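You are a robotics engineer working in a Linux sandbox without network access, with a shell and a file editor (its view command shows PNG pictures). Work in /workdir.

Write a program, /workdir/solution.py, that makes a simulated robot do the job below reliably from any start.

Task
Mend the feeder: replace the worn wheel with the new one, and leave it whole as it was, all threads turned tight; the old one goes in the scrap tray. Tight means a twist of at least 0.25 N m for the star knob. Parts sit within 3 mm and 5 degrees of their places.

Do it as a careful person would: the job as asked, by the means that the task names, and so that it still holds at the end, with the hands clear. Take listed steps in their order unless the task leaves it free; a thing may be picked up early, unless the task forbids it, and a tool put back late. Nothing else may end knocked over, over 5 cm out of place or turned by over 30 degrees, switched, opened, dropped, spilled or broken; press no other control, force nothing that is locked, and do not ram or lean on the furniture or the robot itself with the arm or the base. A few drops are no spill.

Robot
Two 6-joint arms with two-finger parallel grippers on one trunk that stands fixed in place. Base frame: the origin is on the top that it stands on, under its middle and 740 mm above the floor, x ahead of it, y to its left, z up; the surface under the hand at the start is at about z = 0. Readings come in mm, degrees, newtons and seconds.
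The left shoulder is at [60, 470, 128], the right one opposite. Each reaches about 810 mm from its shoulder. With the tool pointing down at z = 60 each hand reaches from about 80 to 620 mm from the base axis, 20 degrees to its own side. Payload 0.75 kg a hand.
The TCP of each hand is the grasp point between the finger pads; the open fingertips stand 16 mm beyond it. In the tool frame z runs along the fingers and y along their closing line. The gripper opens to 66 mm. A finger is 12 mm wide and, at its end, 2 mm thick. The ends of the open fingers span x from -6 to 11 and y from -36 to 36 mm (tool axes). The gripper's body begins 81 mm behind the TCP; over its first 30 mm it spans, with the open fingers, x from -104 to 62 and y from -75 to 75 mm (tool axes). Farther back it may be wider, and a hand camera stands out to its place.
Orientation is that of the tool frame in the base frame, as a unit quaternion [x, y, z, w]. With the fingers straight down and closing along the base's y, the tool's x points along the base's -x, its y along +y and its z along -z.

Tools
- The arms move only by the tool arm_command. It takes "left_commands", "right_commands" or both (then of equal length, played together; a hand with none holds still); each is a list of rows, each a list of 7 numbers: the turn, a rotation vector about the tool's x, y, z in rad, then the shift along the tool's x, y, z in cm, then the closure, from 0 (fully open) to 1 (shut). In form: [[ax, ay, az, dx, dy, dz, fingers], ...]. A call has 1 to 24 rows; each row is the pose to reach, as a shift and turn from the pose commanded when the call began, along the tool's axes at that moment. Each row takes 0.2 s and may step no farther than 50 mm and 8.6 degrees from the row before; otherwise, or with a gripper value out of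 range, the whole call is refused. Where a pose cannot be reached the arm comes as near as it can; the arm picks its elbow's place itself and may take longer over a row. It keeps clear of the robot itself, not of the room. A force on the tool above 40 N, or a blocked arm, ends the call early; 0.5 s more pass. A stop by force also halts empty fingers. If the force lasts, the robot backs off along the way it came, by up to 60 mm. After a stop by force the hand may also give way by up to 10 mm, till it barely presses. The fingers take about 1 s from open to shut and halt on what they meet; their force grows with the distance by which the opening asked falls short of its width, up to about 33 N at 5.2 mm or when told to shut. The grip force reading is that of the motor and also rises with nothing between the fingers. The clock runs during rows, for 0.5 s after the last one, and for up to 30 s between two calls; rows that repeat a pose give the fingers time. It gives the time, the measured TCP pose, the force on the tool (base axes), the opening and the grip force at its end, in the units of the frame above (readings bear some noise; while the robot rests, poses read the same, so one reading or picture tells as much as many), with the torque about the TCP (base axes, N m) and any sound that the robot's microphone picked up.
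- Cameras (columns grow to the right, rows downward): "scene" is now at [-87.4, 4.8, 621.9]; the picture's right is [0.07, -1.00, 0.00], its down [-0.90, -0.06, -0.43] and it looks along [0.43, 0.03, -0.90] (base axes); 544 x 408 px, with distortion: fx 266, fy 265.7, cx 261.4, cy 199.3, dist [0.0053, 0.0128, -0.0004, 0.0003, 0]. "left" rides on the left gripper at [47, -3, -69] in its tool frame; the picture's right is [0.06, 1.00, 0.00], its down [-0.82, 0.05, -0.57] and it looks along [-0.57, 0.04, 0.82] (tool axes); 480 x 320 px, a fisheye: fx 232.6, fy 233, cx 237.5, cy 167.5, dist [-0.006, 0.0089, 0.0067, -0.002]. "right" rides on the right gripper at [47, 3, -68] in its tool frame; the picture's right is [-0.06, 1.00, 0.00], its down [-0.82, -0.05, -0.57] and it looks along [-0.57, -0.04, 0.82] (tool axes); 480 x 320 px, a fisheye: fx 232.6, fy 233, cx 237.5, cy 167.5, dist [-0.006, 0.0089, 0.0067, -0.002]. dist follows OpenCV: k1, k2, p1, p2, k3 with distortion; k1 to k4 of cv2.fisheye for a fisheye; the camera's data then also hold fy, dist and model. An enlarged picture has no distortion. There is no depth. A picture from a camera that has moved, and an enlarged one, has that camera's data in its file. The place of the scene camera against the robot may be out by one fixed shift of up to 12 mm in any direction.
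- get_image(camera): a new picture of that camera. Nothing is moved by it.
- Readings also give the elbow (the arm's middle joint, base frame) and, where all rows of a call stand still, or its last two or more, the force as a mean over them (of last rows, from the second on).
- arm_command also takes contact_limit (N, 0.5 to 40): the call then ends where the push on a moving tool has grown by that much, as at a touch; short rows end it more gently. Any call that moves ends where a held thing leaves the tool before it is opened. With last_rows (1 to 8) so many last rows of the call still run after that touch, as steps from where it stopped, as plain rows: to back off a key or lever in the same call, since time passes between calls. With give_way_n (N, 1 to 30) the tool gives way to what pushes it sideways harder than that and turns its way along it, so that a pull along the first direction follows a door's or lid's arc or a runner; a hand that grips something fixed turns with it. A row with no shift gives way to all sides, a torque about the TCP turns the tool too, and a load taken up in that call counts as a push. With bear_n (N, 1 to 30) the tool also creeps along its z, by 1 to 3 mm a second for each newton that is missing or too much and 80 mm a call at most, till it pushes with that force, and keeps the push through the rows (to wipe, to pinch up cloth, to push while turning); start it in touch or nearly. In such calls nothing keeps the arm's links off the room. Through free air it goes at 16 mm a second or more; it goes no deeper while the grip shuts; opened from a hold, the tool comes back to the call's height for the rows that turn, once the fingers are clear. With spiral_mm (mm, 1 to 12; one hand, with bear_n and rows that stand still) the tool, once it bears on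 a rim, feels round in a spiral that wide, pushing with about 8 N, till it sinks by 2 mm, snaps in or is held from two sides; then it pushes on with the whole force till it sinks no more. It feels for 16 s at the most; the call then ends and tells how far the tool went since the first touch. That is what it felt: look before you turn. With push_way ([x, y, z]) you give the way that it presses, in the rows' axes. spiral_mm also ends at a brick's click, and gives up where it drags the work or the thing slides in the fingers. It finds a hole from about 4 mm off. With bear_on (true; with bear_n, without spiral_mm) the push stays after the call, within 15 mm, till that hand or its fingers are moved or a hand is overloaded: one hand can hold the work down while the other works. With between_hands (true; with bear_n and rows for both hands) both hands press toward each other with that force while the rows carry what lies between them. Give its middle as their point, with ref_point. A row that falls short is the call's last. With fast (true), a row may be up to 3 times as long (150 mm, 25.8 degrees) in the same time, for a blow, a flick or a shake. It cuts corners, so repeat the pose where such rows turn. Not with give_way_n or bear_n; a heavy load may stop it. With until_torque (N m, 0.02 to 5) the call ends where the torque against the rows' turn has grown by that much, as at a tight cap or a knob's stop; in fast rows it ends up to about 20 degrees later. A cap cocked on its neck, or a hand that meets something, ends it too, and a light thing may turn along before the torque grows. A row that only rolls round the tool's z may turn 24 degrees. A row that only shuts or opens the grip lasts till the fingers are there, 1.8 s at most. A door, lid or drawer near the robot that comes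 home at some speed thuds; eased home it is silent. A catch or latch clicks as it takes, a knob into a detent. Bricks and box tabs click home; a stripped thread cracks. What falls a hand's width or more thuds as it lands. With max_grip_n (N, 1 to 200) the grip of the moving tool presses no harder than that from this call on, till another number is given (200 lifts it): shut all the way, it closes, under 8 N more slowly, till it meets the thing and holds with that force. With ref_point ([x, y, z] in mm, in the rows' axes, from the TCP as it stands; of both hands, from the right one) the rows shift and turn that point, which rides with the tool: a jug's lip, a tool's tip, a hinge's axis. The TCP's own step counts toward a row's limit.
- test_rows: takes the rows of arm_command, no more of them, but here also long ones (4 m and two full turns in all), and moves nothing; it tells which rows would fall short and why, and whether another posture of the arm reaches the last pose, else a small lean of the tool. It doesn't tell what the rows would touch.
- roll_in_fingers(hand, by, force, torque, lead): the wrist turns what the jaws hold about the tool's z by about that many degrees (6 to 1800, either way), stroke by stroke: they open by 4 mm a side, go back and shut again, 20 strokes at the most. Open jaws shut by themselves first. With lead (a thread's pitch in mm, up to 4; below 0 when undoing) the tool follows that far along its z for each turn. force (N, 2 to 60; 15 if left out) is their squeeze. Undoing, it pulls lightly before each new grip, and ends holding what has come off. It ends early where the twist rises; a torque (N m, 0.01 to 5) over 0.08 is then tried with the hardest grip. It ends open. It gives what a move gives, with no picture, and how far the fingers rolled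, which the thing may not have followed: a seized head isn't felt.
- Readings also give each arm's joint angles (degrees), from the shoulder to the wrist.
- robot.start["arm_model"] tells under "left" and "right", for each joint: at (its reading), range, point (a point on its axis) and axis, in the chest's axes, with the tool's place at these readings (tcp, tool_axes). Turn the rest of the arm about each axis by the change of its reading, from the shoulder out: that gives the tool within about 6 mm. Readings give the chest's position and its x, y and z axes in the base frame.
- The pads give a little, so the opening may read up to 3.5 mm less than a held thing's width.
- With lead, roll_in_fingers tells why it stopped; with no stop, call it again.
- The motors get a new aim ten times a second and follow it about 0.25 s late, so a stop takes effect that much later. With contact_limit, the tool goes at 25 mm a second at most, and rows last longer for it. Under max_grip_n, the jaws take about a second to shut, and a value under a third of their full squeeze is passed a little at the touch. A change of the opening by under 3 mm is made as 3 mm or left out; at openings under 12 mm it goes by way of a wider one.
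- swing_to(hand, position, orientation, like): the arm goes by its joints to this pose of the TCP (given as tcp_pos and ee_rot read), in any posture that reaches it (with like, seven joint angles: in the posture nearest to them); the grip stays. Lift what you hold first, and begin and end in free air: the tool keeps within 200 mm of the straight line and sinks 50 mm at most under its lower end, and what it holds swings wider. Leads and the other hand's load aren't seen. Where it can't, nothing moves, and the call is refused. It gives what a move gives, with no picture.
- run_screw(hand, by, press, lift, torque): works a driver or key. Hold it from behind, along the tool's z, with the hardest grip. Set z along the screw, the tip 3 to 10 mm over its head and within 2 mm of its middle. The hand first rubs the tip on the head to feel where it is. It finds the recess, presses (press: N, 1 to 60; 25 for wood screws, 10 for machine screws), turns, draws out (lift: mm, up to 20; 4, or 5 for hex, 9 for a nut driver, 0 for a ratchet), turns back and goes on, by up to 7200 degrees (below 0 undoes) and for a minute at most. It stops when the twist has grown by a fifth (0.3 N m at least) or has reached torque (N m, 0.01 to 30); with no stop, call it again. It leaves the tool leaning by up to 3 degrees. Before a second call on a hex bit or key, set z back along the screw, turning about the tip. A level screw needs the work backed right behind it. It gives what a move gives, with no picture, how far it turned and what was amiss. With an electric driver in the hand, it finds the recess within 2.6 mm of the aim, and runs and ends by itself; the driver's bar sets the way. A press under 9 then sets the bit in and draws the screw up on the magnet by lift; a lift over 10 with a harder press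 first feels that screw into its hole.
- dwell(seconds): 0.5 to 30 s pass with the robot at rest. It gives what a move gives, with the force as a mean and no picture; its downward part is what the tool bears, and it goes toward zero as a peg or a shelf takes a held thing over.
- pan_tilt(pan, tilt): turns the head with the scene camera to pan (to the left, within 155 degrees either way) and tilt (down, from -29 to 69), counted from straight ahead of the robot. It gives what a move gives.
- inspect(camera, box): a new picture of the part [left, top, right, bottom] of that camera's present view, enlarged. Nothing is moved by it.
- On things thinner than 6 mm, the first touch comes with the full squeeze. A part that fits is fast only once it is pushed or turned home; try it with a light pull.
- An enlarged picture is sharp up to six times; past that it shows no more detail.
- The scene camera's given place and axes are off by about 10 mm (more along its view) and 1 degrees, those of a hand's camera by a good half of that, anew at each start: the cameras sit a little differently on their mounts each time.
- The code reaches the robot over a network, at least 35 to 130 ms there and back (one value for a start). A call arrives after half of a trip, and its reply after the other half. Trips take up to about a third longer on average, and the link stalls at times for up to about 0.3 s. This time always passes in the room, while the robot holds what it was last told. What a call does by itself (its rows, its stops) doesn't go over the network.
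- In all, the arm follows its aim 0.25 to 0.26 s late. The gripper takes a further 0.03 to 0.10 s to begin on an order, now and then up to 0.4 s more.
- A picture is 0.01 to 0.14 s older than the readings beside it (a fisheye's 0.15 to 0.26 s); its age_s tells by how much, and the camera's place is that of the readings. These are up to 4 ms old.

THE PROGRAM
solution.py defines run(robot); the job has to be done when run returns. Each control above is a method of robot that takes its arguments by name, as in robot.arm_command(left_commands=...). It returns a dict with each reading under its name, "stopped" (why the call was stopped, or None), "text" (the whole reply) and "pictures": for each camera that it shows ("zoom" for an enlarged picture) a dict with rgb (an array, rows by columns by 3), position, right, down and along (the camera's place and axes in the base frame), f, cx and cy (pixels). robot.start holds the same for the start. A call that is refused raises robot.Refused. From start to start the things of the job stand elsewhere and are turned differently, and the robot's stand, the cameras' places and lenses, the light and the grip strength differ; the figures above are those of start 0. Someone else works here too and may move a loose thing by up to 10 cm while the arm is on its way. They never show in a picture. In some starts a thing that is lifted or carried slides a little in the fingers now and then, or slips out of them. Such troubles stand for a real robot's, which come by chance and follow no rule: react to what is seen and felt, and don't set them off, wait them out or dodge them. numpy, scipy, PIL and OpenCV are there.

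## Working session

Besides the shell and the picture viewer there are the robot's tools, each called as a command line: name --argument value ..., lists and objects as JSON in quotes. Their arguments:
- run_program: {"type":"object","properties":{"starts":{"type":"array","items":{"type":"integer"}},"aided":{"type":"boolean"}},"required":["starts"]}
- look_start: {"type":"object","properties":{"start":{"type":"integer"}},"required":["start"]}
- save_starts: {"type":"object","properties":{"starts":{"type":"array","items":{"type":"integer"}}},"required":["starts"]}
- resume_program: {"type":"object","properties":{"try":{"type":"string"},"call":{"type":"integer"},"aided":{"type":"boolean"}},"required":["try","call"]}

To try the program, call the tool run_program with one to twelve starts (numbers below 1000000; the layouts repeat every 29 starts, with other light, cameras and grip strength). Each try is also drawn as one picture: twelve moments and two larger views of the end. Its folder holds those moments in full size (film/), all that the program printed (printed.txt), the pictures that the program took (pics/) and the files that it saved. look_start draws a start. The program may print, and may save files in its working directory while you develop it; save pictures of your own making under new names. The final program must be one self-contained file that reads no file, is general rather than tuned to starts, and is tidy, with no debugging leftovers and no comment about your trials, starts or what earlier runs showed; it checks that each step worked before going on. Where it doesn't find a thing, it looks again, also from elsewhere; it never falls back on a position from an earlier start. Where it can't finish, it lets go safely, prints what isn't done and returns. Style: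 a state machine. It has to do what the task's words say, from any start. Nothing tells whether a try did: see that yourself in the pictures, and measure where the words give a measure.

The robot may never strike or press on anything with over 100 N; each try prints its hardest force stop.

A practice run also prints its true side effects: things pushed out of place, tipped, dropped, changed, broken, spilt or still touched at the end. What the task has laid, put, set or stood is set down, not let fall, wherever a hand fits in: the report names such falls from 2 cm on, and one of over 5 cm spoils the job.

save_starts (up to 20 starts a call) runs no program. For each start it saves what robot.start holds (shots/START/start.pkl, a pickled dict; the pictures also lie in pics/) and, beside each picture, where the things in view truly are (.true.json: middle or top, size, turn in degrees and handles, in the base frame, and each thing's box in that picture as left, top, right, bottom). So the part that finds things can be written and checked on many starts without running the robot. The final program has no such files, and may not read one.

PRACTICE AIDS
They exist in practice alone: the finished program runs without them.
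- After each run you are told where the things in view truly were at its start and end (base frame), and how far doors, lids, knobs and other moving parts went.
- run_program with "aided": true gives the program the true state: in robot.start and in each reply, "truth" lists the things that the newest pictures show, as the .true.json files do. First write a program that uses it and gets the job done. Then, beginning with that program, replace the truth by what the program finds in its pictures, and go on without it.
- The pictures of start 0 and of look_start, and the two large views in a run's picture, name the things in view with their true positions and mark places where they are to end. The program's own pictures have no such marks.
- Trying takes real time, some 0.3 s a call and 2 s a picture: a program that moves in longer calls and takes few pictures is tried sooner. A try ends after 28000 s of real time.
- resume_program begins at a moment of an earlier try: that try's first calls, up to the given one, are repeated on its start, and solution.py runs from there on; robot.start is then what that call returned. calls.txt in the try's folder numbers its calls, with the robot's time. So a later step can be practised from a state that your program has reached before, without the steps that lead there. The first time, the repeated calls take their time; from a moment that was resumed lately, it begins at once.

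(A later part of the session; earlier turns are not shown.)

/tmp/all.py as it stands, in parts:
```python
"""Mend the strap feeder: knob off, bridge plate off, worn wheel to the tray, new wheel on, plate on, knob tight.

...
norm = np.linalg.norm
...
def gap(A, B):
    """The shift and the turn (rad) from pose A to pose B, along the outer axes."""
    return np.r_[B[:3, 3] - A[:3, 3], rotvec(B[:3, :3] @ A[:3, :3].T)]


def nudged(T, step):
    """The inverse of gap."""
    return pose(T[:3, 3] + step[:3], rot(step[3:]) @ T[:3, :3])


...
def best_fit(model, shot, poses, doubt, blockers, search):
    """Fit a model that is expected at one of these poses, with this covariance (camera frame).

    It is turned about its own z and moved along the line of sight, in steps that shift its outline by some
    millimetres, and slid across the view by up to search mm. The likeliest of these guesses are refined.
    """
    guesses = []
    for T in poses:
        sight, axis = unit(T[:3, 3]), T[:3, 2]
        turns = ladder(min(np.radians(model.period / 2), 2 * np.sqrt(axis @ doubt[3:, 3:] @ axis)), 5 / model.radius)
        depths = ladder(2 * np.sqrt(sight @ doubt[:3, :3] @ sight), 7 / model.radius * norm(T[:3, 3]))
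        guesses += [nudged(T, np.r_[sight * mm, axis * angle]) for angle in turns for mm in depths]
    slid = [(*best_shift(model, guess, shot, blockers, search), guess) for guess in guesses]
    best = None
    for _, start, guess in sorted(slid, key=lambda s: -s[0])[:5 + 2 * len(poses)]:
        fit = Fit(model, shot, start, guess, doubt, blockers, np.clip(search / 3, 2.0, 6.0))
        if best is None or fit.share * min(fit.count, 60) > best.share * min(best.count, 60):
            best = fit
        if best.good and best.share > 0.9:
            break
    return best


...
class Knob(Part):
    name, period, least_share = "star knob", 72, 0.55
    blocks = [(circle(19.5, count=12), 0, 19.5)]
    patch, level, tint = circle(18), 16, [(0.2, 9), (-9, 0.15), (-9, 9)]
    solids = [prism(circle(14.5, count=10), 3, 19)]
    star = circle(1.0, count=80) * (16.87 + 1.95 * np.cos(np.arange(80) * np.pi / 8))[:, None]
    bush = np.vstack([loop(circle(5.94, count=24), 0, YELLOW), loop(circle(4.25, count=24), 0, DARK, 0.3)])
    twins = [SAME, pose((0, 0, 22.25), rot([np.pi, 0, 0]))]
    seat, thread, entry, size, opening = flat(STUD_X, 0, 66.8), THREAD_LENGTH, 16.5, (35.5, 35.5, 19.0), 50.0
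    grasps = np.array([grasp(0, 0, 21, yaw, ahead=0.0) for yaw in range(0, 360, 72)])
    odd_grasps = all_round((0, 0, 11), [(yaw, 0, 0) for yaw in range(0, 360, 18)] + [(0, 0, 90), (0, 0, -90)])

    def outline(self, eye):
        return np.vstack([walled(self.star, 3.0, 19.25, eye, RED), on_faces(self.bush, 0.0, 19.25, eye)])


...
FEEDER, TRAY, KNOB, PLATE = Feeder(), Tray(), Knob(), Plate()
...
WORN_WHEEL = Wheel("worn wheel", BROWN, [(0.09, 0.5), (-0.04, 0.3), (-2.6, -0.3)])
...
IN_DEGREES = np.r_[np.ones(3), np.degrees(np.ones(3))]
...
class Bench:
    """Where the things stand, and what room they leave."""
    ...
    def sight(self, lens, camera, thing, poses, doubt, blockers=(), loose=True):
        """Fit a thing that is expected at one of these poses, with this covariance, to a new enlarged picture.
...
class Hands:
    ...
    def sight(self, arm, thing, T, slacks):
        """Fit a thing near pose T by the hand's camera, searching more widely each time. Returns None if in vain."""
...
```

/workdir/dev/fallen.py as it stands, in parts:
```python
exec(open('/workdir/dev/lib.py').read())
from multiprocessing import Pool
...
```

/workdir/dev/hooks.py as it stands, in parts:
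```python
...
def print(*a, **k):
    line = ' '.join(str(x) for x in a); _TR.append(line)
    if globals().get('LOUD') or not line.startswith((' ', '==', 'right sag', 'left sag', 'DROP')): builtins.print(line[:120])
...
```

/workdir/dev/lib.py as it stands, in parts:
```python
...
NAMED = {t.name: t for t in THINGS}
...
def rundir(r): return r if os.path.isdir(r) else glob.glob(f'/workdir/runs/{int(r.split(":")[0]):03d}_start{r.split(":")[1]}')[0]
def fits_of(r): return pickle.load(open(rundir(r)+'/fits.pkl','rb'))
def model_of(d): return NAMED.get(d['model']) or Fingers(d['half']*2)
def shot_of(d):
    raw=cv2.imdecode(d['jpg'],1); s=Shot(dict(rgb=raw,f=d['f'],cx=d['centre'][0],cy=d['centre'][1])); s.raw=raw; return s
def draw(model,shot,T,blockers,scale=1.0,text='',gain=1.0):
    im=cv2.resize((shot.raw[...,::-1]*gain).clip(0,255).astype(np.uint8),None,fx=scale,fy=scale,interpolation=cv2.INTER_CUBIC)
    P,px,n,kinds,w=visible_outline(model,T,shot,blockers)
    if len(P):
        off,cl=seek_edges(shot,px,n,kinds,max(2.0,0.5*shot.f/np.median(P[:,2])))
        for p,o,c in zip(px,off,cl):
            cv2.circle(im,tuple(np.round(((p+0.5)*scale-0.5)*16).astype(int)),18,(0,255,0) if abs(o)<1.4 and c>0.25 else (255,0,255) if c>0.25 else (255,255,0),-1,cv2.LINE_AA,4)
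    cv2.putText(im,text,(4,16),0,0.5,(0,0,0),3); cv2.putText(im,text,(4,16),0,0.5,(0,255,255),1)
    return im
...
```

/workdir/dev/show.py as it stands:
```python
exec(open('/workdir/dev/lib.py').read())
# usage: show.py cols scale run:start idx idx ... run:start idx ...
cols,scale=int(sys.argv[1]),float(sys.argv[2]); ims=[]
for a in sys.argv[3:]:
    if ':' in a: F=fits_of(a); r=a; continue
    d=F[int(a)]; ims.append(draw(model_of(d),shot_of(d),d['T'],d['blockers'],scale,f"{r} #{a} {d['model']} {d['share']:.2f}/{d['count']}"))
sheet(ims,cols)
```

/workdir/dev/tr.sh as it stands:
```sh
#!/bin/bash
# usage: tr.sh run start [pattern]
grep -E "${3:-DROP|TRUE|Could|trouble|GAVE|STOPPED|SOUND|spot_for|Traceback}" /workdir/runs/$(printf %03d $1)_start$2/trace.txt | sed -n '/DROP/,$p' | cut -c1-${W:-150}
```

View /tmp/a.png

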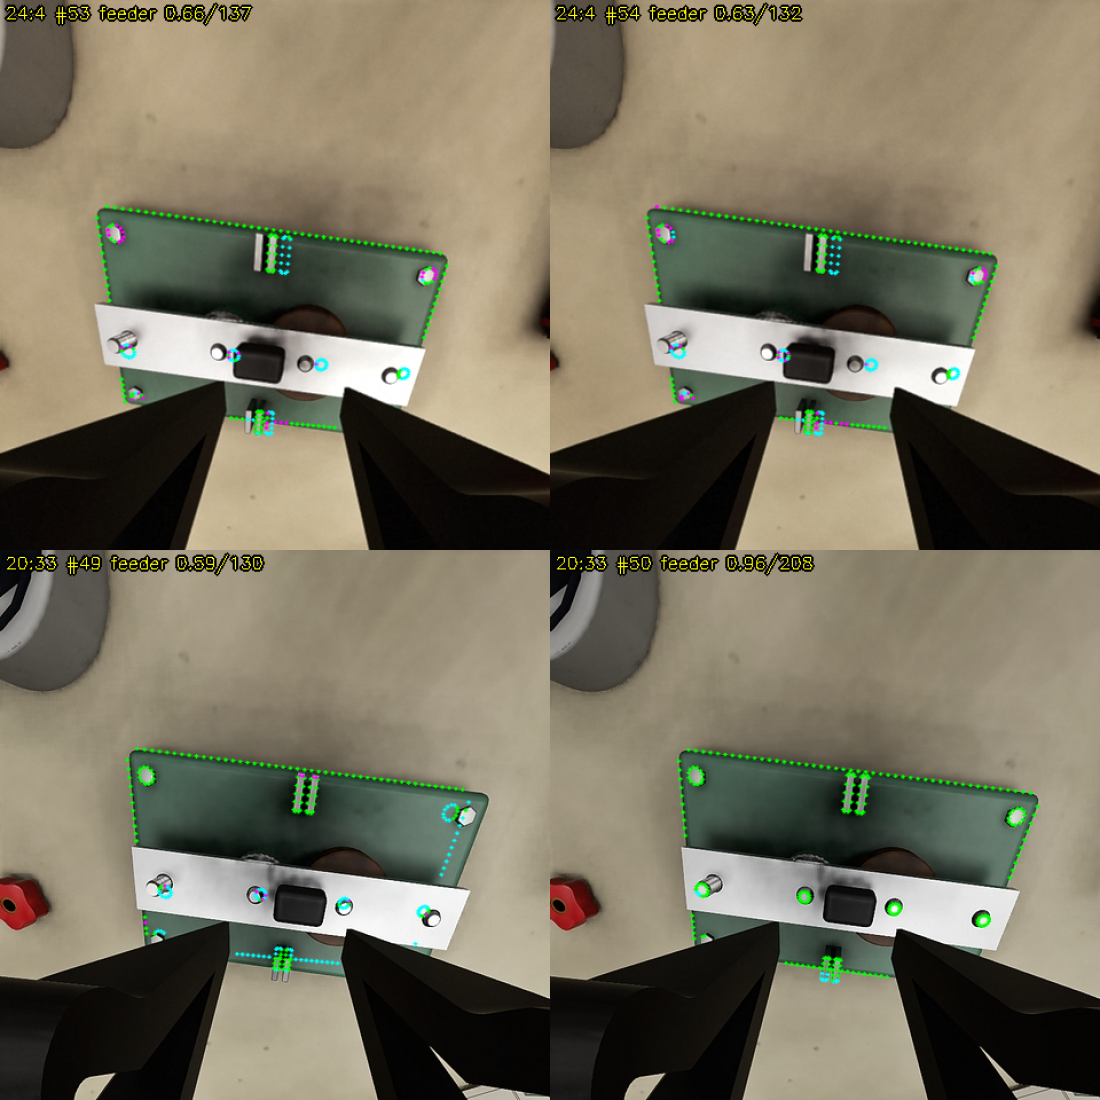

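```bash
cd /workdir; cat > dev/basin.py <<'EOF'
exec(open('/workdir/dev/lib.py').read())
from multiprocessing import Pool
class L:
    def __init__(s,shot): s.shot=shot
    def shoot(s,*a): return s.shot
cases=[]
for d in sorted(glob.glob('/workdir/runs/023_start*')+glob.glob('/workdir/runs/024_start*')):
    F=pickle.load(open(d+'/fits.pkl','rb')); got=set()
    for k,f in enumerate(F):
        if f['model']=='feeder' and f['tag'] in('left','right') and f['tag'] not in got:
            got.add(f['tag']); cases.append((d[-11:],k,f, F[:k]))
def one(a):
    d,k,f,before=a; rng=np.random.default_rng(k); shot=shot_of(f); cam=f['camera']; out=[]
    seated={KNOB,PLATE,WORN_WHEEL}-{NAMED[g['model']] for g in before if g['tag']=='scene' and g['model'] in('star knob','bridge plate','worn wheel') and before.index(g)>5} if 0 else None
    names={g['model'] for g in before[6:] if g['tag']=='scene'}
    seated={p for p in (KNOB,PLATE,WORN_WHEEL) if p.name not in names}
    t=time.process_time()
    for n in range(N):
        b=Bench([]); b.seated=seated
        true=cam@f['T']; T=cam@f['expected'][0] if n==0 else nudged(true,rng.multivariate_normal(np.zeros(6),f['doubt'])*SC)
        b.poses={FEEDER:T}
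        fit=b.sight(L(shot),cam,FEEDER,[T],f['doubt'],f['blockers'][:4])
        out.append((fit.share,fit.good,norm(gap(fit.T,f['T'])*IN_DEGREES)))
    o=np.array(out); print(d,k,f['tag'],f'{f["share"]:.2f}',len(seated),' '.join(f'{s:.2f}{"" if g else "x"}{"!" if g and e>2 else ""}' for s,g,e in out),f'{(time.process_time()-t)/N:.1f}s',flush=True)
    return o
N,SC=int(sys.argv[1]),float(sys.argv[2])
with Pool(2) as p: O=np.vstack(p.map(one,cases,1))
print('bad',1-O[:,1].mean(),'false good',((O[:,1]>0)&(O[:,2]>2)).mean())
EOF
OMP_NUM_THREADS=1 timeout 560 python3 dev/basin.py 9 1.0
```

```text
023_start36 6 right 0.97 3 0.97 0.59x 0.97 0.97 0.97 0.97 0.97 0.96 0.97 0.6s
023_start37 7 right 0.93 3 0.93 0.93 0.93 0.93 0.18x 0.93 0.93 0.93 0.93 0.8s
023_start37 62 left 0.96 1 0.96 0.96 0.96 0.96 0.96 0.96 0.96 0.96 0.96 0.7s
023_start38 6 right 0.95 3 0.95 0.35x 0.37x 0.95 0.95 0.27x 0.95 0.95 0.95 0.7s
023_start38 49 left 0.96 2 0.96 0.96 0.96 0.23x 0.96 0.13x 0.96 0.96 0.16x 0.6s
023_start39 6 right 0.97 3 0.97 0.39x 0.97 0.97 0.97 0.34x 0.97 0.97 0.97 0.6s
023_start40 6 right 0.97 3 0.97 0.39x 0.97 0.97 0.97 0.96 0.97 0.97 0.97 0.8s
023_start39 60 left 0.87 1 0.87 0.87 0.87 0.87 0.87 0.87 0.87 0.87 0.87 0.9s
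023_start41 6 right 0.97 3 0.97 0.24x 0.97 0.97 0.97 0.40x 0.97 0.97 0.97 0.5s
023_start40 49 left 0.93 2 0.93 0.93 0.43x 0.13x 0.93 0.34x 0.93 0.93 0.33x 0.8s
023_start41 61 left 0.91 1 0.91 0.91 0.91 0.91 0.91 0.91 0.91 0.91 0.91 0.8s
023_start42 7 right 0.95 3 0.95 0.94 0.94 0.94 0.25x 0.94 0.94 0.94 0.94 0.6s
023_start43 6 right 0.97 3 0.97 0.29x 0.97 0.97 0.97 0.39x 0.97 0.97 0.97 0.7s
023_start42 62 left 0.87 1 0.87 0.87 0.30x 0.87 0.29x 0.87 0.87 0.87 0.86 0.9s
023_start43 60 left 0.94 1 0.94 0.94 0.43x 0.94 0.94 0.94 0.94 0.94 0.94 0.7s
023_start44 6 right 0.96 3 0.96 0.19x 0.96 0.96 0.96 0.34x 0.96 0.96 0.96 0.7s
023_start44 49 left 0.95 2 0.95 0.95 0.46x 0.35x 0.95 0.38x 0.95 0.95 0.38x 0.6s
023_start45 6 right 0.98 3 0.98 0.51x 0.98 0.98 0.98 0.98 0.98 0.98 0.98 0.6s
023_start46 6 right 0.97 3 0.97 0.34x 0.97 0.97 0.97 0.34x 0.97 0.97 0.97 0.6s
023_start45 60 left 0.87 1 0.87 0.87 0.87 0.87 0.36x 0.87 0.87 0.87 0.87 0.9s
023_start47 6 right 0.97 3 0.97 0.97 0.97 0.97 0.97 0.40x 0.97 0.97 0.97 0.5s
023_start46 60 left 0.91 1 0.91 0.91 0.91 0.91 0.91 0.91 0.91 0.91 0.91 0.8s
/024_start0 6 right 0.95 3 0.95 0.31x 0.95 0.96 0.95 0.36x 0.95 0.95 0.95 0.5s
023_start47 61 left 0.86 1 0.86 0.86 0.86 0.86 0.86 0.86 0.86 0.86 0.86 0.9s
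/024_start1 6 right 0.96 3 0.96 0.30x 0.96 0.95 0.96 0.37x 0.96 0.96 0.96 0.6s
/024_start2 6 right 0.97 3 0.97 0.58x 0.97 0.97 0.97 0.53x 0.97 0.97 0.97 0.5s
/024_start1 132 left 0.92 1 0.92 0.91 0.91 0.91 0.91 0.91 0.92 0.92 0.92 1.0s
/024_start3 6 right 0.95 3 0.95 0.96 0.95 0.95 0.95 0.36x 0.95 0.94 0.95 0.6s
/024_start4 6 right 0.98 3 0.98 0.43x 0.98 0.99 0.98 0.37x 0.98 0.97 0.97 0.7s
/024_start4 53 left 0.66 2 0.66x 0.63x 0.95! 0.95! 0.62x 0.49x 0.12x 0.64x 0.17x 0.7s
/024_start5 6 right 0.95 3 0.95 0.33x 0.96 0.95 0.96 0.52x 0.95 0.96 0.95 0.6s
bad 0.18637992831541217 false good 0.007168458781362007
```

```bash
cd /workdir; awk '/DROP \[482\]/{f=1} f{print; n++} n>46{exit}' runs/024_start0/trace.txt | grep -E "plate|travel|==" | cut -c1-175; echo; awk '/DROP \[375\]/{f=1} f{print; n++} n>46{exit}' runs/024_start3/trace.txt | grep -E "plate|travel|==" | cut -c1-175
```

```text
DROP [482] bridge plate from [ 216. -140.   59.]
== [482] recover  t=621s
== [485] survey  t=624s
   [487] travel right [ 240.2 -479.2  230.   180. ] miss [ 1.53  0.82  0.78  0.24 -0.07 -0.17] lean 0 q [-2. 92. -3.] J7 -3 stretch 354 gap 41.3
    [492] #107 scene sees bridge plate 0.32/71 BAD off [  -1.21   -7.84   -9.02   -0.75   -0.42 -177.77] sd [6.39 1.03 8.02 3.03 1.88 2.35] exp 10.0 0.2s
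    [493] #108 scene sees bridge plate 0.44/98 BAD off [-0.1  -7.07 -7.72 -0.17  0.63  2.28] sd [3.7  1.3  5.07 2.56 0.73 1.88] exp 10.0 0.3s
    [494] #109 scene sees bridge plate 0.31/68 BAD off [-2.66 -3.28  3.1  -0.97 -0.7  -4.47] sd [6.63 2.6  6.82 3.13 0.81 0.11] exp 10.0 0.2s
    [495] #110 scene sees bridge plate 0.00/0 BAD off [-0.    0.    0.   -0.   -0.   -6.41] sd [20. 20. 20.  5.  5.  5.] exp 10.0 0.0s
    [496] #111 scene sees bridge plate 0.33/75 BAD off [-6.83 16.87  0.75 -0.15 -1.39  2.57] sd [5.23 1.65 6.45 1.42 1.82 1.09] exp 10.0 0.2s
    [497] #112 scene sees bridge plate 0.32/71 BAD off [ 3.36  4.85 -4.22  1.94 -0.47 -1.49] sd [3.55 1.37 6.73 2.19 2.39 0.72] exp 10.0 0.3s
    [498] #113 scene sees bridge plate 0.70/221 off [ -42.51   11.57   96.46 -104.58  120.06  -67.83] sd [2.8  0.72 4.76 2.5  3.   1.9 ] exp 10.0 15.5s
    [499] #114 scene sees bridge plate 0.54/173 BAD off [-60.8   -1.63  89.44 -11.66   5.22  -1.14] sd [2.91 0.9  5.17 2.04 2.46 1.56] exp 10.0 15.3s
    [500] #115 scene sees bridge plate 0.34/90 BAD off [  -0.45    7.34   -5.89 -103.09  120.3   -64.78] sd [2.59 1.4  5.92 0.5  0.54 0.33] exp 10.0 13.1s
    [501] #116 scene sees bridge plate 0.31/93 BAD off [  23.76    1.02  -48.55 -104.73  118.94  -64.76] sd [ 6.58  3.51 15.01  0.56  0.57  0.42] exp 10.0 13.7s
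   [501] find bridge plate True [ 149.89 -145.32  105.86 -136.87] tilt 116
 TRUE [503] bridge plate ([205.0, -144.0, 13.0], 114) SEEN [ 144. -135.  101.] 116 next RESCUE
== [503] rescue  t=743s
   [504] travel left [338. 408. 100. 180.] miss [-0.3   0.8  -1.5   0.11 -0.11 -0.23] lean 0 q [ 0. 64. 13.] J7 -13 stretch 334 gap 65.9
   [508] travel left [ 103.64 -100.17  165.85  127.99] miss [ 0.84 -0.67  1.75 -0.34 -0.39 -0.21] lean 36 q [-33.  67.  56.] J7 -55 stretch 538 gap 35.1
    [509] #119 left sees bridge plate 0.24/50 BAD off [ -5.73  43.53 -14.29 -96.55 118.74 -80.65] sd [1.77 1.09 1.86 0.84 1.5  1.57] exp 22.1 1.4s
    [510] #120 left sees bridge plate 0.25/69 BAD off [-19.31   7.3  -17.46 -21.88  33.65 -18.43] sd [0.29 0.52 0.43 0.8  0.37 0.53] exp 24.9 5.3s
    [512] #121 left sees bridge plate 0.42/127 BAD off [  26.85  -16.21  -23.78    6.68   -0.5  -176.8 ] sd [1.71 0.35 0.98 1.56 1.61 2.58] exp 10.0 0.5s
    [513] #122 left sees bridge plate 0.46/126 BAD off [ 51.93  -1.82 -36.52 -11.73   2.1  175.48] sd [5.19 0.9  3.03 1.49 1.38 2.37] exp 10.0 0.5s
    [514] #123 left sees bridge plate 0.46/95 BAD off [  8.23  -7.44 -12.37   0.22  -0.61   4.  ] sd [1.78 1.4  2.   0.57 1.36 1.38] exp 10.0 0.6s
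    [515] #124 left sees bridge plate 0.73/11 BAD off [-14.95  -5.57  16.01   0.01   0.16 173.68] sd [15.2   4.03 13.03  3.6   4.98  3.99] exp 10.0 0.2s
    [516] #125 left sees bridge plate 0.26/36 BAD off [  2.19   0.55  -9.04  -1.66   2.6  179.88] sd [5.42 2.15 3.07 0.95 1.34 1.21] exp 10.0 0.2s
    [517] #126 left sees bridge plate 0.18/43 BAD off [ -2.04   8.33  17.14   2.     2.58 -11.39] sd [2.69 0.55 1.32 0.44 0.8  0.67] exp 10.0 0.6s
    [518] #127 left sees bridge plate 0.79/192 off [ 13.88 -12.69 -36.25 -98.03  30.47 146.  ] sd [1.79 0.74 1.13 0.57 0.28 0.94] exp 10.0 14.9s
    [519] #128 left sees bridge plate 0.76/157 off [   5.47   -5.58  -31.14 -103.62    4.64  146.77] sd [3.77 0.49 2.22 0.78 0.3  1.35] exp 10.0 14.5s
   [519] find bridge plate False None tilt 0
Could not pick up a fallen part: the bridge plate is not where it was
== [519] recover  t=829s
== [522] survey  t=842s
   [524] travel left [240.2 479.6 230.  180. ] miss [ 1.6   0.6   0.8   0.23 -0.    0.23] lean 0 q [ 0. 94. -3.] J7 3 stretch 350 gap 47.2

DROP [375] bridge plate from [190. -89. 101.]
== [375] recover  t=454s
== [378] survey  t=456s
   [379] travel right [ 239.8 -479.4  230.   180. ] miss [ 1.34  0.15  1.55  0.21 -0.39 -0.1 ] lean 0 q [ 3. 95. -2.] J7 -3 stretch 358 gap 41.2
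    [387] #85 scene sees bridge plate 0.20/46 BAD off [  4.78  -9.28   0.06  -6.88  -0.75 169.69] sd [8.3  3.22 9.85 2.5  1.15 2.35] exp 10.0 0.2s
    [388] #86 scene sees bridge plate 0.19/45 BAD off [-11.32   5.15  -7.91  -0.3   -0.61   0.52] sd [0.37 0.4  2.98 2.11 1.76 0.27] exp 10.0 0.2s
    [389] #87 scene sees bridge plate 0.00/0 BAD off [-0.    0.    0.    0.    0.   -6.41] sd [20. 20. 20.  5.  5.  5.] exp 10.0 0.0s
    [390] #88 scene sees bridge plate 0.24/53 BAD off [   8.08   -2.46    7.06   -9.09    0.72 -173.56] sd [3.29 6.76 8.5  0.96 0.7  0.43] exp 10.0 0.2s
    [391] #89 scene sees bridge plate 0.33/73 BAD off [ -6.88   9.47  -6.03  -3.57  -1.72 177.66] sd [10.26  1.89  9.79  3.46  1.35  0.21] exp 10.0 0.2s
    [392] #90 scene sees bridge plate 0.14/22 BAD off [ 1.43 -5.59 -1.07  0.28  0.4   1.34] sd [1.79 0.7  6.94 4.56 4.11 0.57] exp 10.0 0.2s
    [393] #91 scene sees bridge plate 0.79/255 off [  15.89   -0.8    -6.45 -145.15  -68.03  -62.7 ] sd [3.14 0.89 5.81 1.55 0.79 0.74] exp 10.0 10.9s
    [394] #92 scene sees bridge plate 0.87/156 off [   3.48    2.71   19.03 -145.37  -68.12  -62.7 ] sd [5.24 2.35 8.92 1.84 0.94 0.87] exp 10.0 9.3s
   [394] find bridge plate True [ 262.5  -114.97   26.68  -61.28] tilt 113
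 TRUE [396] bridge plate ([245.0, -102.0, 45.0], 102) SEEN [ 251. -118.   22.] 113 next RESCUE
== [396] rescue  t=513s
   [399] travel right [ 212.38 -144.84   86.11 -155.39] miss [ 0.27 -0.69 -0.94 -0.22 -0.21 -0.28] lean 33 q [-34.  31.  75.] J7 77 stretch 295 gap 35.4
    [400] #94 right sees bridge plate 0.40/37 BAD off [  7.52  11.76 -12.95 136.81  56.29  59.1 ] sd [9.4  0.26 5.97 0.68 3.05 0.98] exp 10.6 0.6s
    [401] #95 right sees bridge plate 0.15/4 BAD off [ 17.79  14.   -17.84 102.13  57.08  47.09] sd [15.7   9.29 10.33  1.8   4.98  4.94] exp 15.6 2.5s
    [403] #96 right sees bridge plate 0.28/27 BAD off [-14.27 -20.53  11.33   0.22   0.05   9.95] sd [3.31 2.86 2.37 2.19 3.91 1.85] exp 10.0 0.5s
    [404] #97 right sees bridge plate 0.00/0 BAD off [-6.26  3.62 -5.54  0.   -0.   -6.41] sd [20. 20. 20.  5.  5.  5.] exp 10.0 0.1s
    [405] #98 right sees bridge plate 0.00/0 BAD off [ -2.12 -17.53   9.34   0.    -0.    -6.41] sd [20. 20. 20.  5.  5.  5.] exp 10.0 0.1s
    [406] #99 right sees bridge plate 0.43/27 BAD off [-19.48 -25.38   7.14  -0.23  -0.77   8.42] sd [1.96 7.54 2.49 1.1  1.51 2.05] exp 10.0 0.4s
    [407] #100 right sees bridge plate 0.54/125 BAD off [  -7.43  -17.95  -12.7    35.53 -129.7     5.63] sd [0.44 0.3  0.27 0.34 1.16 0.35] exp 10.0 16.8s
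    [408] #101 right sees bridge plate 0.82/69 off [ -13.38   16.3    -8.74   38.05 -129.36    5.13] sd [ 7.58 15.32  6.29  1.44  1.55  3.26] exp 10.0 8.9s
    [409] #102 right sees bridge plate 0.47/88 BAD off [-12.83  -2.7    4.61 -75.94 127.05   6.37] sd [1.23 1.41 1.29 1.6  0.82 2.26] exp 10.0 36.0s
    [410] #103 right sees bridge plate 0.64/14 BAD off [  2.05  26.6  -25.84 -68.64  86.85 -10.94] sd [14.94  9.46 11.31  4.5   4.58  3.08] exp 10.0 8.2s
   [410] find bridge plate False None tilt 0
Could not pick up a fallen part: the bridge plate is not where it was
== [410] recover  t=693s
== [413] survey  t=712s
   [414] travel right [ 239.8 -479.4  230.   180. ] miss [ 1.4  -0.67  0.64  0.21 -0.26 -0.09] lean 0 q [ 3. 95. -2.] J7 -3 stretch 359 gap 47.6
```

```bash
cd /workdir; python3 dev/show.py 3 0.9 24:0 113 127 128 24:3 91 94 101
```

```text
(no output)
```

View /tmp/a.png

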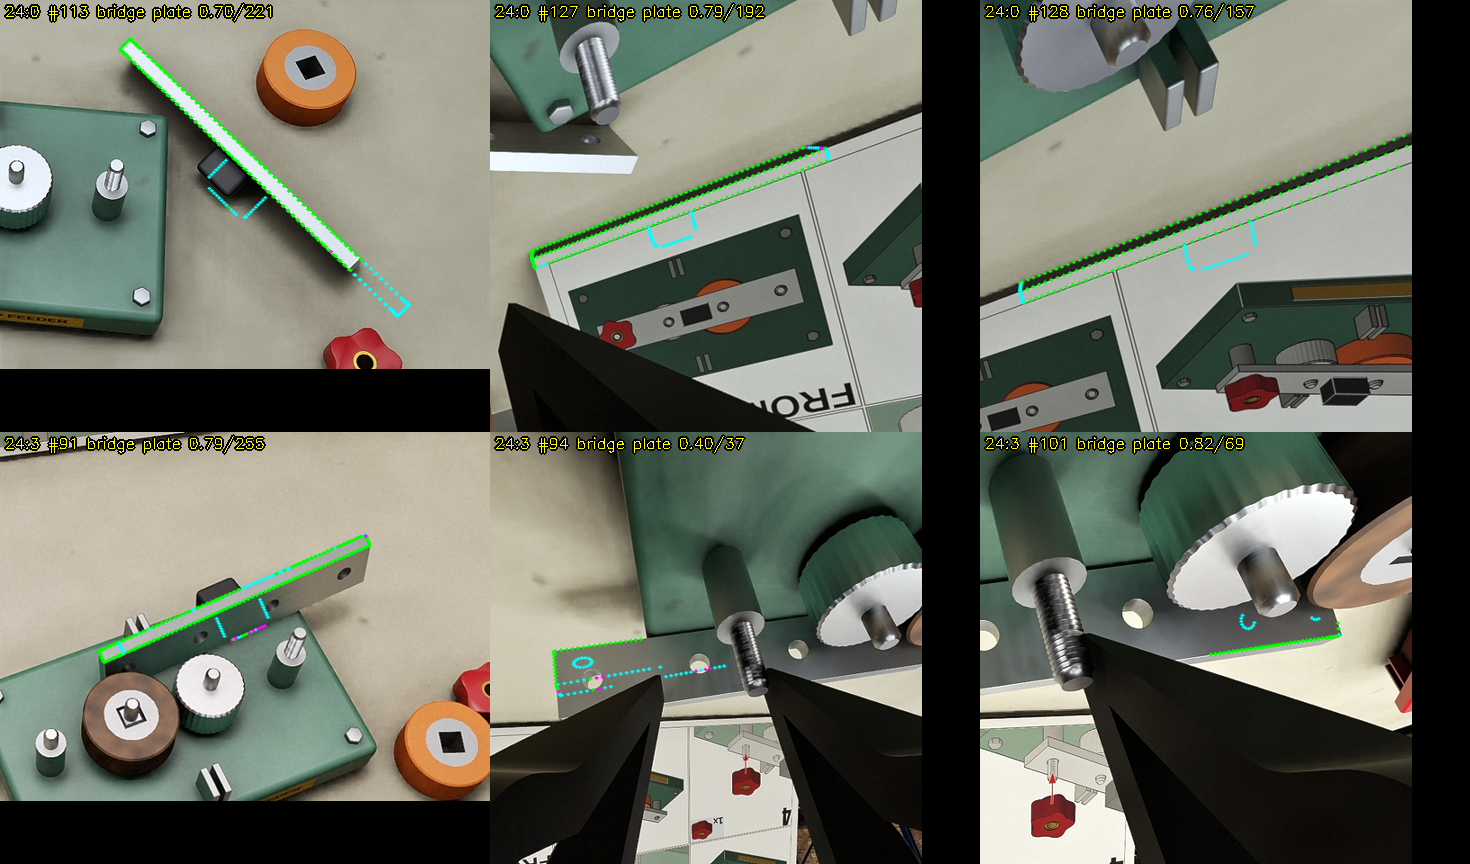

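```bash
cd /workdir; python3 dev/show.py 2 1.3 24:0 115 116; echo; dev/tr.sh 24 2; dev/tr.sh 24 5;  dev/tr.sh 24 1
```

```text
DROP [324] star knob from [ 195. -183.   71.]
 TRUE [335] star knob ([144.0, -199.0, 10.0], 0) SEEN [ 170. -195.   10.] 0 next SCRAP_WHEEL
DROP [355] new wheel from [250. -89.  88.]
 TRUE [369] new wheel ([32.0, -337.0, 26.0], 90) SEEN [  59. -333.   27.] 88 next RESCUE
Could not pick up a fallen part: the fingers met something beside the new wheel
 TRUE [409] new wheel ([32.0, -337.0, 26.0], 90) SEEN [  59. -333.   27.] 92 next RESCUE
Could not pick up a fallen part: the new wheel does not lie within the hand's reach
 TRUE [425] new wheel ([32.0, -337.0, 26.0], 90) SEEN [  59. -333.   27.] 92 next RESCUE
   [454] spot_for new wheel [  72.   -216.     30.9   -81.46] None tilt 162 lean 32
Could not pick up a fallen part: the new wheel found no ground where it was to stand
   [521] spot_for new wheel [  72.   -136.     30.93  -50.6 ] None tilt 162 lean 32
   [566] STOPPED stopped in row 2 (right hand): the held thing left the tool; the commanded pose is now the measured one
   [566] SOUND ['heard: thud']
Could not free the hands: stopped in row 2 (right hand): the held thing left the tool; the commanded pose is now the measured one
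 TRUE [580] new wheel ([3.0, -149.0, 12.0], 180) SEEN [  28. -147.   12.] 0 next SCRAP_WHEEL
DROP [603] bridge plate from [253. -94.  99.]
 TRUE [624] bridge plate ([279.0, -157.0, 44.0], 176) SEEN [ 304. -152.   62.] 4 next RESCUE
Could not pick up a fallen part: the fingers missed the bridge plate
 TRUE [648] bridge plate ([279.0, -157.0, 44.0], 176) SEEN [ 304. -152.   61.] 4 next RESCUE
Could not pick up a fallen part: the fingers missed the bridge plate
 TRUE [675] bridge plate ([279.0, -157.0, 44.0], 176) SEEN [ 304. -152.   61.] 4 next RESCUE
Could not pick up a fallen part: the fingers missed the bridge plate
 TRUE [700] bridge plate ([279.0, -157.0, 44.0], 176) SEEN [ 304. -152.   61.] 4 next RESCUE
Could not pick up a fallen part: the fingers missed the bridge plate
 TRUE [729] bridge plate ([279.0, -157.0, 44.0], 176) SEEN [ 304. -152.   61.] 4 next RESCUE
Could not pick up a fallen part: the fingers missed the bridge plate
 TRUE [753] bridge plate ([279.0, -157.0, 44.0], 176) SEEN [ 304. -152.   61.] 4 next RESCUE
Could not pick up a fallen part: the fingers missed the bridge plate
 TRUE [781] bridge plate ([279.0, -157.0, 44.0], 176) SEEN [ 304. -152.   61.] 4 next RESCUE
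Could not pick up a fallen part: the fingers missed the bridge plate
GAVE UP on bridge plate
DROP [320] star knob from [ 212. -244.  101.]
 TRUE [331] star knob ([286.0, -311.0, 10.0], 180) SEEN [ 284. -307.   11.] 177 next RESCUE
   [358] spot_for star knob [ 248.   -392.     24.87  125.67] None tilt 110 lean 40
 TRUE [386] star knob ([248.0, -399.0, 18.0], 90) SEEN [ 244. -396.   19.] 90 next RESCUE
   [409] spot_for star knob [ 312.   -312.     11.9  -137.12] None tilt 39 lean 32
 TRUE [434] star knob ([318.0, -318.0, 10.0], 0) SEEN [ 316. -316.   10.] 0 next SCRAP_WHEEL
trouble the new wheel is not where it was
 TRUE [452] new wheel ([477.0, -357.0, 12.0], 0) SEEN [ 475. -356.   12.] 0 next SCRAP_WHEEL
DROP [471] bridge plate from [ 187. -151.  101.]
 TRUE [482] bridge plate ([147.0, -195.0, 43.0], 0) SEEN [ 147. -190.   43.] 0 next RESCUE
   [505] spot_for bridge plate [ 264. -408.    0.  120.] None tilt 0 lean 0
 TRUE [527] bridge plate ([267.0, -413.0, 13.0], 0) SEEN [ 265. -411.   12.] 0 next SCRAP_WHEEL
   [558] SOUND ['heard: thud']
DROP [558] worn wheel from [283. 101.  84.]
 TRUE [571] worn wheel ([271.0, 61.0, 16.0], 0) SEEN [274.  64.  16.] 0 next FIT_WHEEL
DROP [589] star knob from [ 257. -259.   55.]
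 TRUE [601] star knob ([323.0, -306.0, 10.0], 180) SEEN [ 321. -303.   11.] 177 next RESCUE
   [622] spot_for star knob [ 376.   -392.     26.02   64.69] None tilt 118 lean 32
 TRUE [646] star knob None SEEN [ 378. -412.   11.] 177 next RESCUE
   [665] spot_for star knob [ 360.   -328.     22.64   -4.03] None tilt 101 lean 40
 TRUE [694] star knob ([363.0, -327.0, 18.0], 90) SEEN [ 360. -323.   19.] 90 next RESCUE
   [724] spot_for star knob [ 344.  -248.     6.5 -121.9] None tilt 20 lean 40
 TRUE [749] star knob ([347.0, -257.0, 10.0], 0) SEEN [ 346. -255.   10.] 0 next FIT_WHEEL
DROP [768] new wheel from [ 337. -291.   42.]
 TRUE [780] new wheel ([365.0, -310.0, 12.0], 0) SEEN [ 364. -309.   12.] 0 next FIT_WHEEL
DROP [799] bridge plate from [ 242. -303.  101.]
 TRUE [811] bridge plate ([254.0, -337.0, 13.0], 0) SEEN [ 253. -335.   12.] 0 next FIT_WHEEL
   [826] STOPPED stopped in row 2 (left hand): the force on the tool passed its limit at 43 N (the readings are from after the stop); the commanded po
trouble stopped in row 2 (left hand): the force on the tool passed its limit at 43 N (the readings are from after the stop); the commanded pose is now
 TRUE [840] worn wheel ([272.0, 60.0, 16.0], 0) SEEN [275.  63.  16.] 0 next FIT_WHEEL
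DROP [329] star knob from [ 343. -104.  101.]
 TRUE [346] star knob ([373.0, -150.0, 18.0], 90) SEEN [ 358. -161.   20.] 90 next RESCUE
   [370] spot_for star knob [ 344.   -264.     12.02 -129.42] None tilt 38 lean 32
 TRUE [395] star knob ([358.0, -254.0, 10.0], 0) SEEN [ 345. -265.   10.] 0 next SCRAP_WHEEL
DROP [414] new wheel from [284. -94. 101.]
 TRUE [430] new wheel ([280.0, -119.0, 28.0], 50) SEEN [ 267. -129.   28.] 51 next RESCUE
   [462] spot_for new wheel [ 232. -248.    0.  -40.] None tilt 0 lean 9
 TRUE [484] new wheel ([244.0, -239.0, 12.0], 0) SEEN [ 231. -249.   12.] 0 next SCRAP_WHEEL
DROP [506] bridge plate from [334. -17. 101.]
 TRUE [526] bridge plate ([306.0, -31.0, 62.0], 13) SEEN [293. -41.  63.] 13 next RESCUE
   [553] spot_for bridge plate [ 152. -152.    0.   60.] None tilt 0 lean 0
 TRUE [577] bridge plate ([162.0, -143.0, 13.0], 0) SEEN [ 150. -153.   12.] 0 next SCRAP_WHEEL
DROP [612] worn wheel from [189. 137.  83.]
 TRUE [625] worn wheel ([220.0, 129.0, 52.0], 0) SEEN [209. 120.  51.] 0 next RESCUE
   [654] spot_for worn wheel [328. 216.   0.  40.] None tilt 0 lean 0
 TRUE [679] worn wheel ([337.0, 226.0, 12.0], 0) SEEN [326. 216.  12.] 0 next SCRAP_WHEEL
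DROP [700] star knob from [340. -85. 101.]
 TRUE [712] star knob ([352.0, -102.0, 40.0], 0) SEEN [ 347. -114.   31.] 0 next RESCUE
   [735] spot_for star knob [ 344. -216.    0.  120.] None tilt 0 lean 0
 TRUE [758] star knob ([356.0, -206.0, 10.0], 0) SEEN [ 344. -217.   10.] 0 next SCRAP_WHEEL
trouble the new wheel is not where it was
 TRUE [777] new wheel ([186.0, -246.0, 12.0], 0) SEEN [ 172. -255.   12.] 0 next SCRAP_WHEEL
DROP [798] bridge plate from [225. -97.  69.]
 TRUE [811] bridge plate ([219.0, -102.0, 13.0], 0) SEEN [ 207. -112.   12.] 0 next SCRAP_WHEEL
DROP [831] worn wheel from [221. 199.  58.]
 TRUE [843] worn wheel ([238.0, 200.0, 12.0], 0) SEEN [227. 191.  12.] 0 next SCRAP_WHEEL
```

View /tmp/a.png

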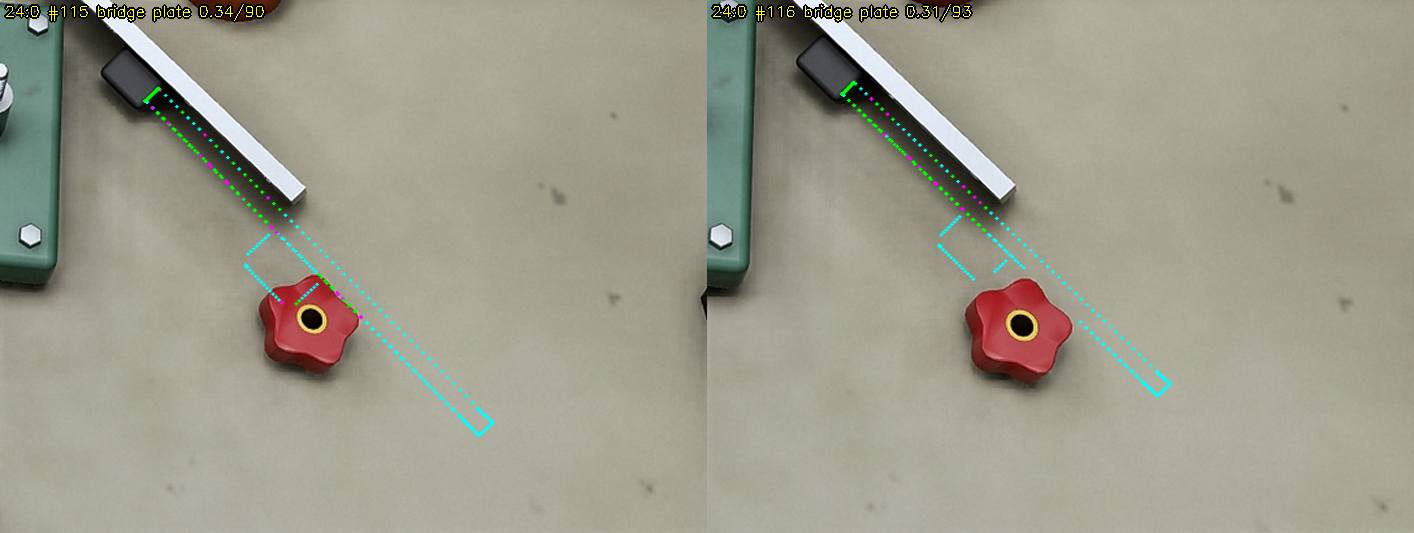

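```bash
cd /workdir; awk '/TRUE \[369\]/{f=1} f{print} /TRUE \[580\]/{exit}' runs/024_start2/trace.txt | grep -vE "scene sees|find " | cut -c1-185; echo; awk '/TRUE \[811\]/{f=1} f{print} /STOPPED/{if(f)exit}' runs/024_start5/trace.txt | cut -c1-185; head -30 dev/base.py
```

```text
 TRUE [369] new wheel ([32.0, -337.0, 26.0], 90) SEEN [  59. -333.   27.] 88 next RESCUE
== [369] rescue  t=468s
   [371] travel right [   9.22 -313.14   90.03  -27.03] miss [ 0.17 -0.71 -0.33 -0.27 -0.57  0.38] lean 38 q [-16.  87. -18.] J7 -19 stretch 304 gap 65.5
    [372] #78 right sees new wheel 0.69/116 BAD off [ -3.52   1.41  -2.6  -14.85   7.08   1.1 ] sd [0.12 0.09 0.36 2.95 1.36 0.31] exp 11.4 0.1s
    [373] #79 right sees new wheel 0.72/119 off [ -3.53   1.38  -2.47  52.55 -24.09  -1.32] sd [0.13 0.1  0.39 3.08 1.39 0.32] exp 16.2 0.5s
   [374] travel right [  26.89 -319.3    59.46  -24.77] miss [ 2.42 -1.54 -1.41 -0.31 -0.59  0.12] lean 38 q [-16.  80. -21.] J7 -21 stretch 281 gap 65.5
    [375] #80 right sees new wheel 1.00/85 off [-0.25  0.19  0.08  9.86 -4.4  -0.33] sd [0.12 0.1  0.35 4.55 2.09 0.35] exp 8.2 0.1s
   [377] settle right [ 0.55 -0.55 -0.82 -0.05 -0.19 -0.02] F [0.1 1.1 2.5]
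   [395] slide right left 4.6 push 8 [ 4.8  -2.12 -4.61  0.01  0.09  0.1 ] F [-2.2  1.3  2.8] drag [6.4 7.2 6.2] [3.3 3.6 4.1]
Could not pick up a fallen part: the fingers met something beside the new wheel
== [395] recover  t=498s
== [397] survey  t=500s
   [399] travel right [ 239.9 -479.6  230.   180. ] miss [ 73.26 -20.47 -50.83  -1.72   3.31   2.24] lean 4 q [  0. 111.  -0.] J7 6 stretch 360 gap 65.5
 TRUE [409] new wheel ([32.0, -337.0, 26.0], 90) SEEN [  59. -333.   27.] 92 next RESCUE
== [409] rescue  t=525s
   [411] travel right [  23.44 -301.14   88.21  165.67] miss [ -91.27  148.29 -221.48  -21.88  -29.36  -17.47] lean 5 q [ -5. 121.  51.] J7 26 stretch 383 gap 65.5
    [412] #89 right sees new wheel 0.91/78 off [ -1.78  -3.63  -2.71 -11.78   0.96  -0.53] sd [0.07 0.39 1.16 4.51 2.15 0.36] exp 14.7 0.1s
   [414] travel right [  39.83 -321.22   65.67  160.05] miss [ -75.14  130.78 -245.41  -17.15  -24.38  -20.04] lean 5 q [ -5. 122.  47.] J7 24 stretch 384 gap 65.5
    [415] #90 right sees new wheel 0.93/79 off [-0.68 -0.39  0.12  9.73 -4.6   1.02] sd [0.07 0.39 1.14 4.53 2.11 0.36] exp 12.5 0.1s
Could not pick up a fallen part: the new wheel does not lie within the hand's reach
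== [415] recover  t=531s
== [417] survey  t=534s
   [418] travel right [ 239.9 -479.6  230.   180. ] miss [-1.91  0.77 -5.71 -0.73  0.82 -0.11] lean 1 q [ -1.  96. -11.] J7 -4 stretch 344 gap 65.5
 TRUE [425] new wheel ([32.0, -337.0, 26.0], 90) SEEN [  59. -333.   27.] 92 next RESCUE
== [425] rescue  t=545s
   [427] travel right [  22.15 -296.43   91.34  167.44] miss [-0.94  0.16 -6.35 -0.7   0.22 -0.28] lean 41 q [-11.  92. 140.] J7 140 stretch 329 gap 65.5
    [428] #96 right sees new wheel 0.81/134 off [-3.75  1.26 -2.76  0.05 -1.76  0.37] sd [0.17 0.13 0.15 1.91 0.99 0.33] exp 12.0 0.1s
   [429] travel right [  34.26 -311.52   61.09  167.47] miss [-0.74 -4.21 -5.05 -1.13 -0.22 -0.31] lean 41 q [-13.  85. 142.] J7 142 stretch 304 gap 65.5
    [430] #97 right sees new wheel 0.79/129 off [ 0.18 -0.04  0.27  0.23 -0.31 -0.04] sd [0.15 0.12 0.12 1.97 1.03 0.36] exp 8.9 0.1s
   [432] settle right [-0.58 -0.26 -1.49 -0.43  0.09  0.33] F [-0.1  2.1  3.3]
   [450] slide right left 3.3 push 8 [ 1.83 -2.62 -3.29 -0.06 -0.08  0.1 ] F [-3.2  4.   1.5] drag [6.4 7.2 6.2] [ 3.7  3.  -0.2]
   [450] settle right [-0.84 -0.26  0.62 -0.06 -0.08  0.1 ] F [-3.2  4.   1.5]
   [453] slide right left -0.8 push 16 [  9.06 -10.38  -0.81  -1.91  -0.38   1.46] F [-3.9  6.3 -1.2] drag [6.2 5.7 1.2] [ 3.7  3.  -0.2]
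    [454] #98 right sees new wheel 0.75/118 off [ 2.25 -1.99 -3.45  0.18 -0.05 -0.27] sd [0.14 0.11 0.1  1.71 0.97 0.44] exp 2.0 0.1s
   [454] see_load [  12.16   -0.01   -9.86   55.77 -120.24  -26.28] -69.9 gap 50.8
   [454] spot_for new wheel [  72.   -216.     30.9   -81.46] None tilt 162 lean 32
   [456] travel right [  57.4  -210.68   54.82  -20.  ] miss [ 18.04 -35.78 -45.15  -2.27   0.43   2.71] lean 32 q [-24.  83. -39.] J7 -39 stretch 386 gap 50.8
    [457] #99 right sees new wheel 0.77/119 off [-0.01 -0.   -0.02 -2.69  1.38 -8.96] sd [0.08 0.08 0.16 0.67 0.48 2.03] exp 2.0 0.2s
   [457] see_load [  12.15   -0.01   -9.88   37.96 -125.76  -17.86] -76.7 gap 50.8
   [520] slide right left 67.6 push 5 [ -6.32  15.13 -67.61   5.47   4.41   3.  ] F [-1.8  6.7 -3. ] drag [6.2 5.7 1.2] [0.9 2.2 3.3]
Could not pick up a fallen part: the new wheel found no ground where it was to stand
== [521] recover  t=674s
   [521] spot_for new wheel [  72.   -136.     30.93  -50.6 ] None tilt 162 lean 32
   [522] travel right [  57.39 -141.3    54.88   20.  ] miss [ 16.69 -35.07 -50.5   -2.53   0.14   2.75] lean 33 q [-38.  67. -69.] J7 -69 stretch 384 gap 50.4
    [523] #100 right sees new wheel 0.77/121 off [ 0.93  0.48 -0.39  0.09  0.07  0.42] sd [0.08 0.08 0.16 0.67 0.34 1.73] exp 2.0 0.2s
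   [523] see_load [  12.8     0.15  -10.77   38.76 -125.5   -18.24] -76.4 gap 50.4
   [566] STOPPED stopped in row 2 (right hand): the held thing left the tool; the commanded pose is now the measured one
   [566] SOUND ['heard: thud']
Could not free the hands: stopped in row 2 (right hand): the held thing left the tool; the commanded pose is now the measured one
== [566] recover  t=738s
== [569] survey  t=741s
   [571] regain_aim right [ 0.03 -1.24 -0.48 -0.12 -0.04  0.12] [ 0.   -0.79 -0.52  0.    0.    0.  ]
   [573] travel right [ 239.9 -479.6  230.   180. ] miss [ 1.11 -1.05  0.91 -0.11 -0.12 -0.2 ] lean 0 q [-1. 96. -9.] J7 -3 stretch 338 gap 36.0
 TRUE [580] new wheel ([3.0, -149.0, 12.0], 180) SEEN [  28. -147.   12.] 0 next SCRAP_WHEEL

 TRUE [811] bridge plate ([254.0, -337.0, 13.0], 0) SEEN [ 253. -335.   12.] 0 next FIT_WHEEL
   [812] travel left [ 88. 238. 100.  90.] miss [ 0.1   0.   -1.2   0.49 -0.16 -0.16] lean 1 q [ 0. 64. -7.] J7 7 stretch 290 gap 66.0
    #194 fingers 0.96/125 [ 53.17  -6.4  -72.21]
   [814] travel left [275.54  61.43  95.   114.97] miss [ 1.34 -2.67  1.6  -0.25  0.03  0.22] lean 0 q [-0. 73. -3.] J7 3 stretch 489 gap 66.0
    [815] #195 left sees worn wheel 0.86/135 off [-7.02 -1.13  2.13 -0.69  2.23  2.28] sd [0.23 0.15 0.32 0.4  0.56 1.02] exp 22.1 0.3s
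   [816] travel left [278.45  63.47  59.   116.68] miss [ 1.17  0.84 -2.74  0.58  0.19  0.24] lean 1 q [ 2. 68. -2.] J7 2 stretch 479 gap 66.0
    [817] #196 left sees worn wheel 0.87/136 off [ 0.31 -0.29 -0.14 -0.05  0.22  0.13] sd [0.25 0.15 0.27 0.39 0.55 1.06] exp 16.9 0.2s
   [826] STOPPED stopped in row 2 (left hand): the force on the tool passed its limit at 43 N (the readings are from after the stop); the commanded pose is now the measured one
import numpy as np, cv2, time, pickle
from scipy.spatial.transform import Rotation as Rot
np.set_printoptions(precision=2, suppress=True, linewidth=200)
def down(yaw):
    a=np.radians(yaw); x=np.array([np.cos(a),np.sin(a),0]); z=np.array([0,0,-1.]); return np.column_stack([x,np.cross(z,x),z])
def Rv(v): return Rot.from_rotvec(v).as_matrix()
def rv(R): return Rot.from_matrix(R).as_rotvec()
def Rz(d): return Rv([0,0,np.radians(d)])
def axes(p): return np.column_stack([p['right'],p['down'],p['along']])
def undist(cam,uv):
    K=np.array([[cam['f'],0,cam['cx']],[0,cam['fy'],cam['cy']],[0,0,1.]]); uv=np.array(uv,float).reshape(-1,1,2)
    if cam['model']=='fisheye': return cv2.fisheye.undistortPoints(uv,K,np.array(cam['dist'],float)).reshape(-1,2)
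    return cv2.undistortPoints(uv,K,np.array(cam['dist'],float)).reshape(-1,2)
def dist(cam,xy):
    xy=np.array(xy,float).reshape(-1,2); d=cam['dist']; r=np.maximum(np.hypot(*xy.T),1e-9)
    if cam['model']=='fisheye':
        t=np.arctan(r); s=t*(1+d[0]*t**2+d[1]*t**4+d[2]*t**6+d[3]*t**8)/r
    else: s=1+d[0]*r**2+d[1]*r**4
    return xy*s[:,None]*[cam['f'],cam['fy']]+[cam['cx'],cam['cy']]
def box_for(cam,c,half):
    from scipy.optimize import least_squares
    H,W=cam['rgb'].shape[:2]
    def win(b):
        t=np.linspace(0,1,5)
        u=b[0]+(b[2]-b[0])*t; v=b[1]+(b[3]-b[1])*t
        P=undist(cam,[(x,y) for x in u for y in v]); lo,hi=P.min(0),P.max(0)
        return (lo+hi)/2,(hi-lo)/2
    p=dist(cam,[c])[0]; s=half*cam['f']*0.6
    b0=np.clip([p[0]-s,p[1]-s/2,p[0]+s,p[1]+s/2],[0,0,10,10],[W-10,H-10,W,H]).astype(float)
    def f(b):
```

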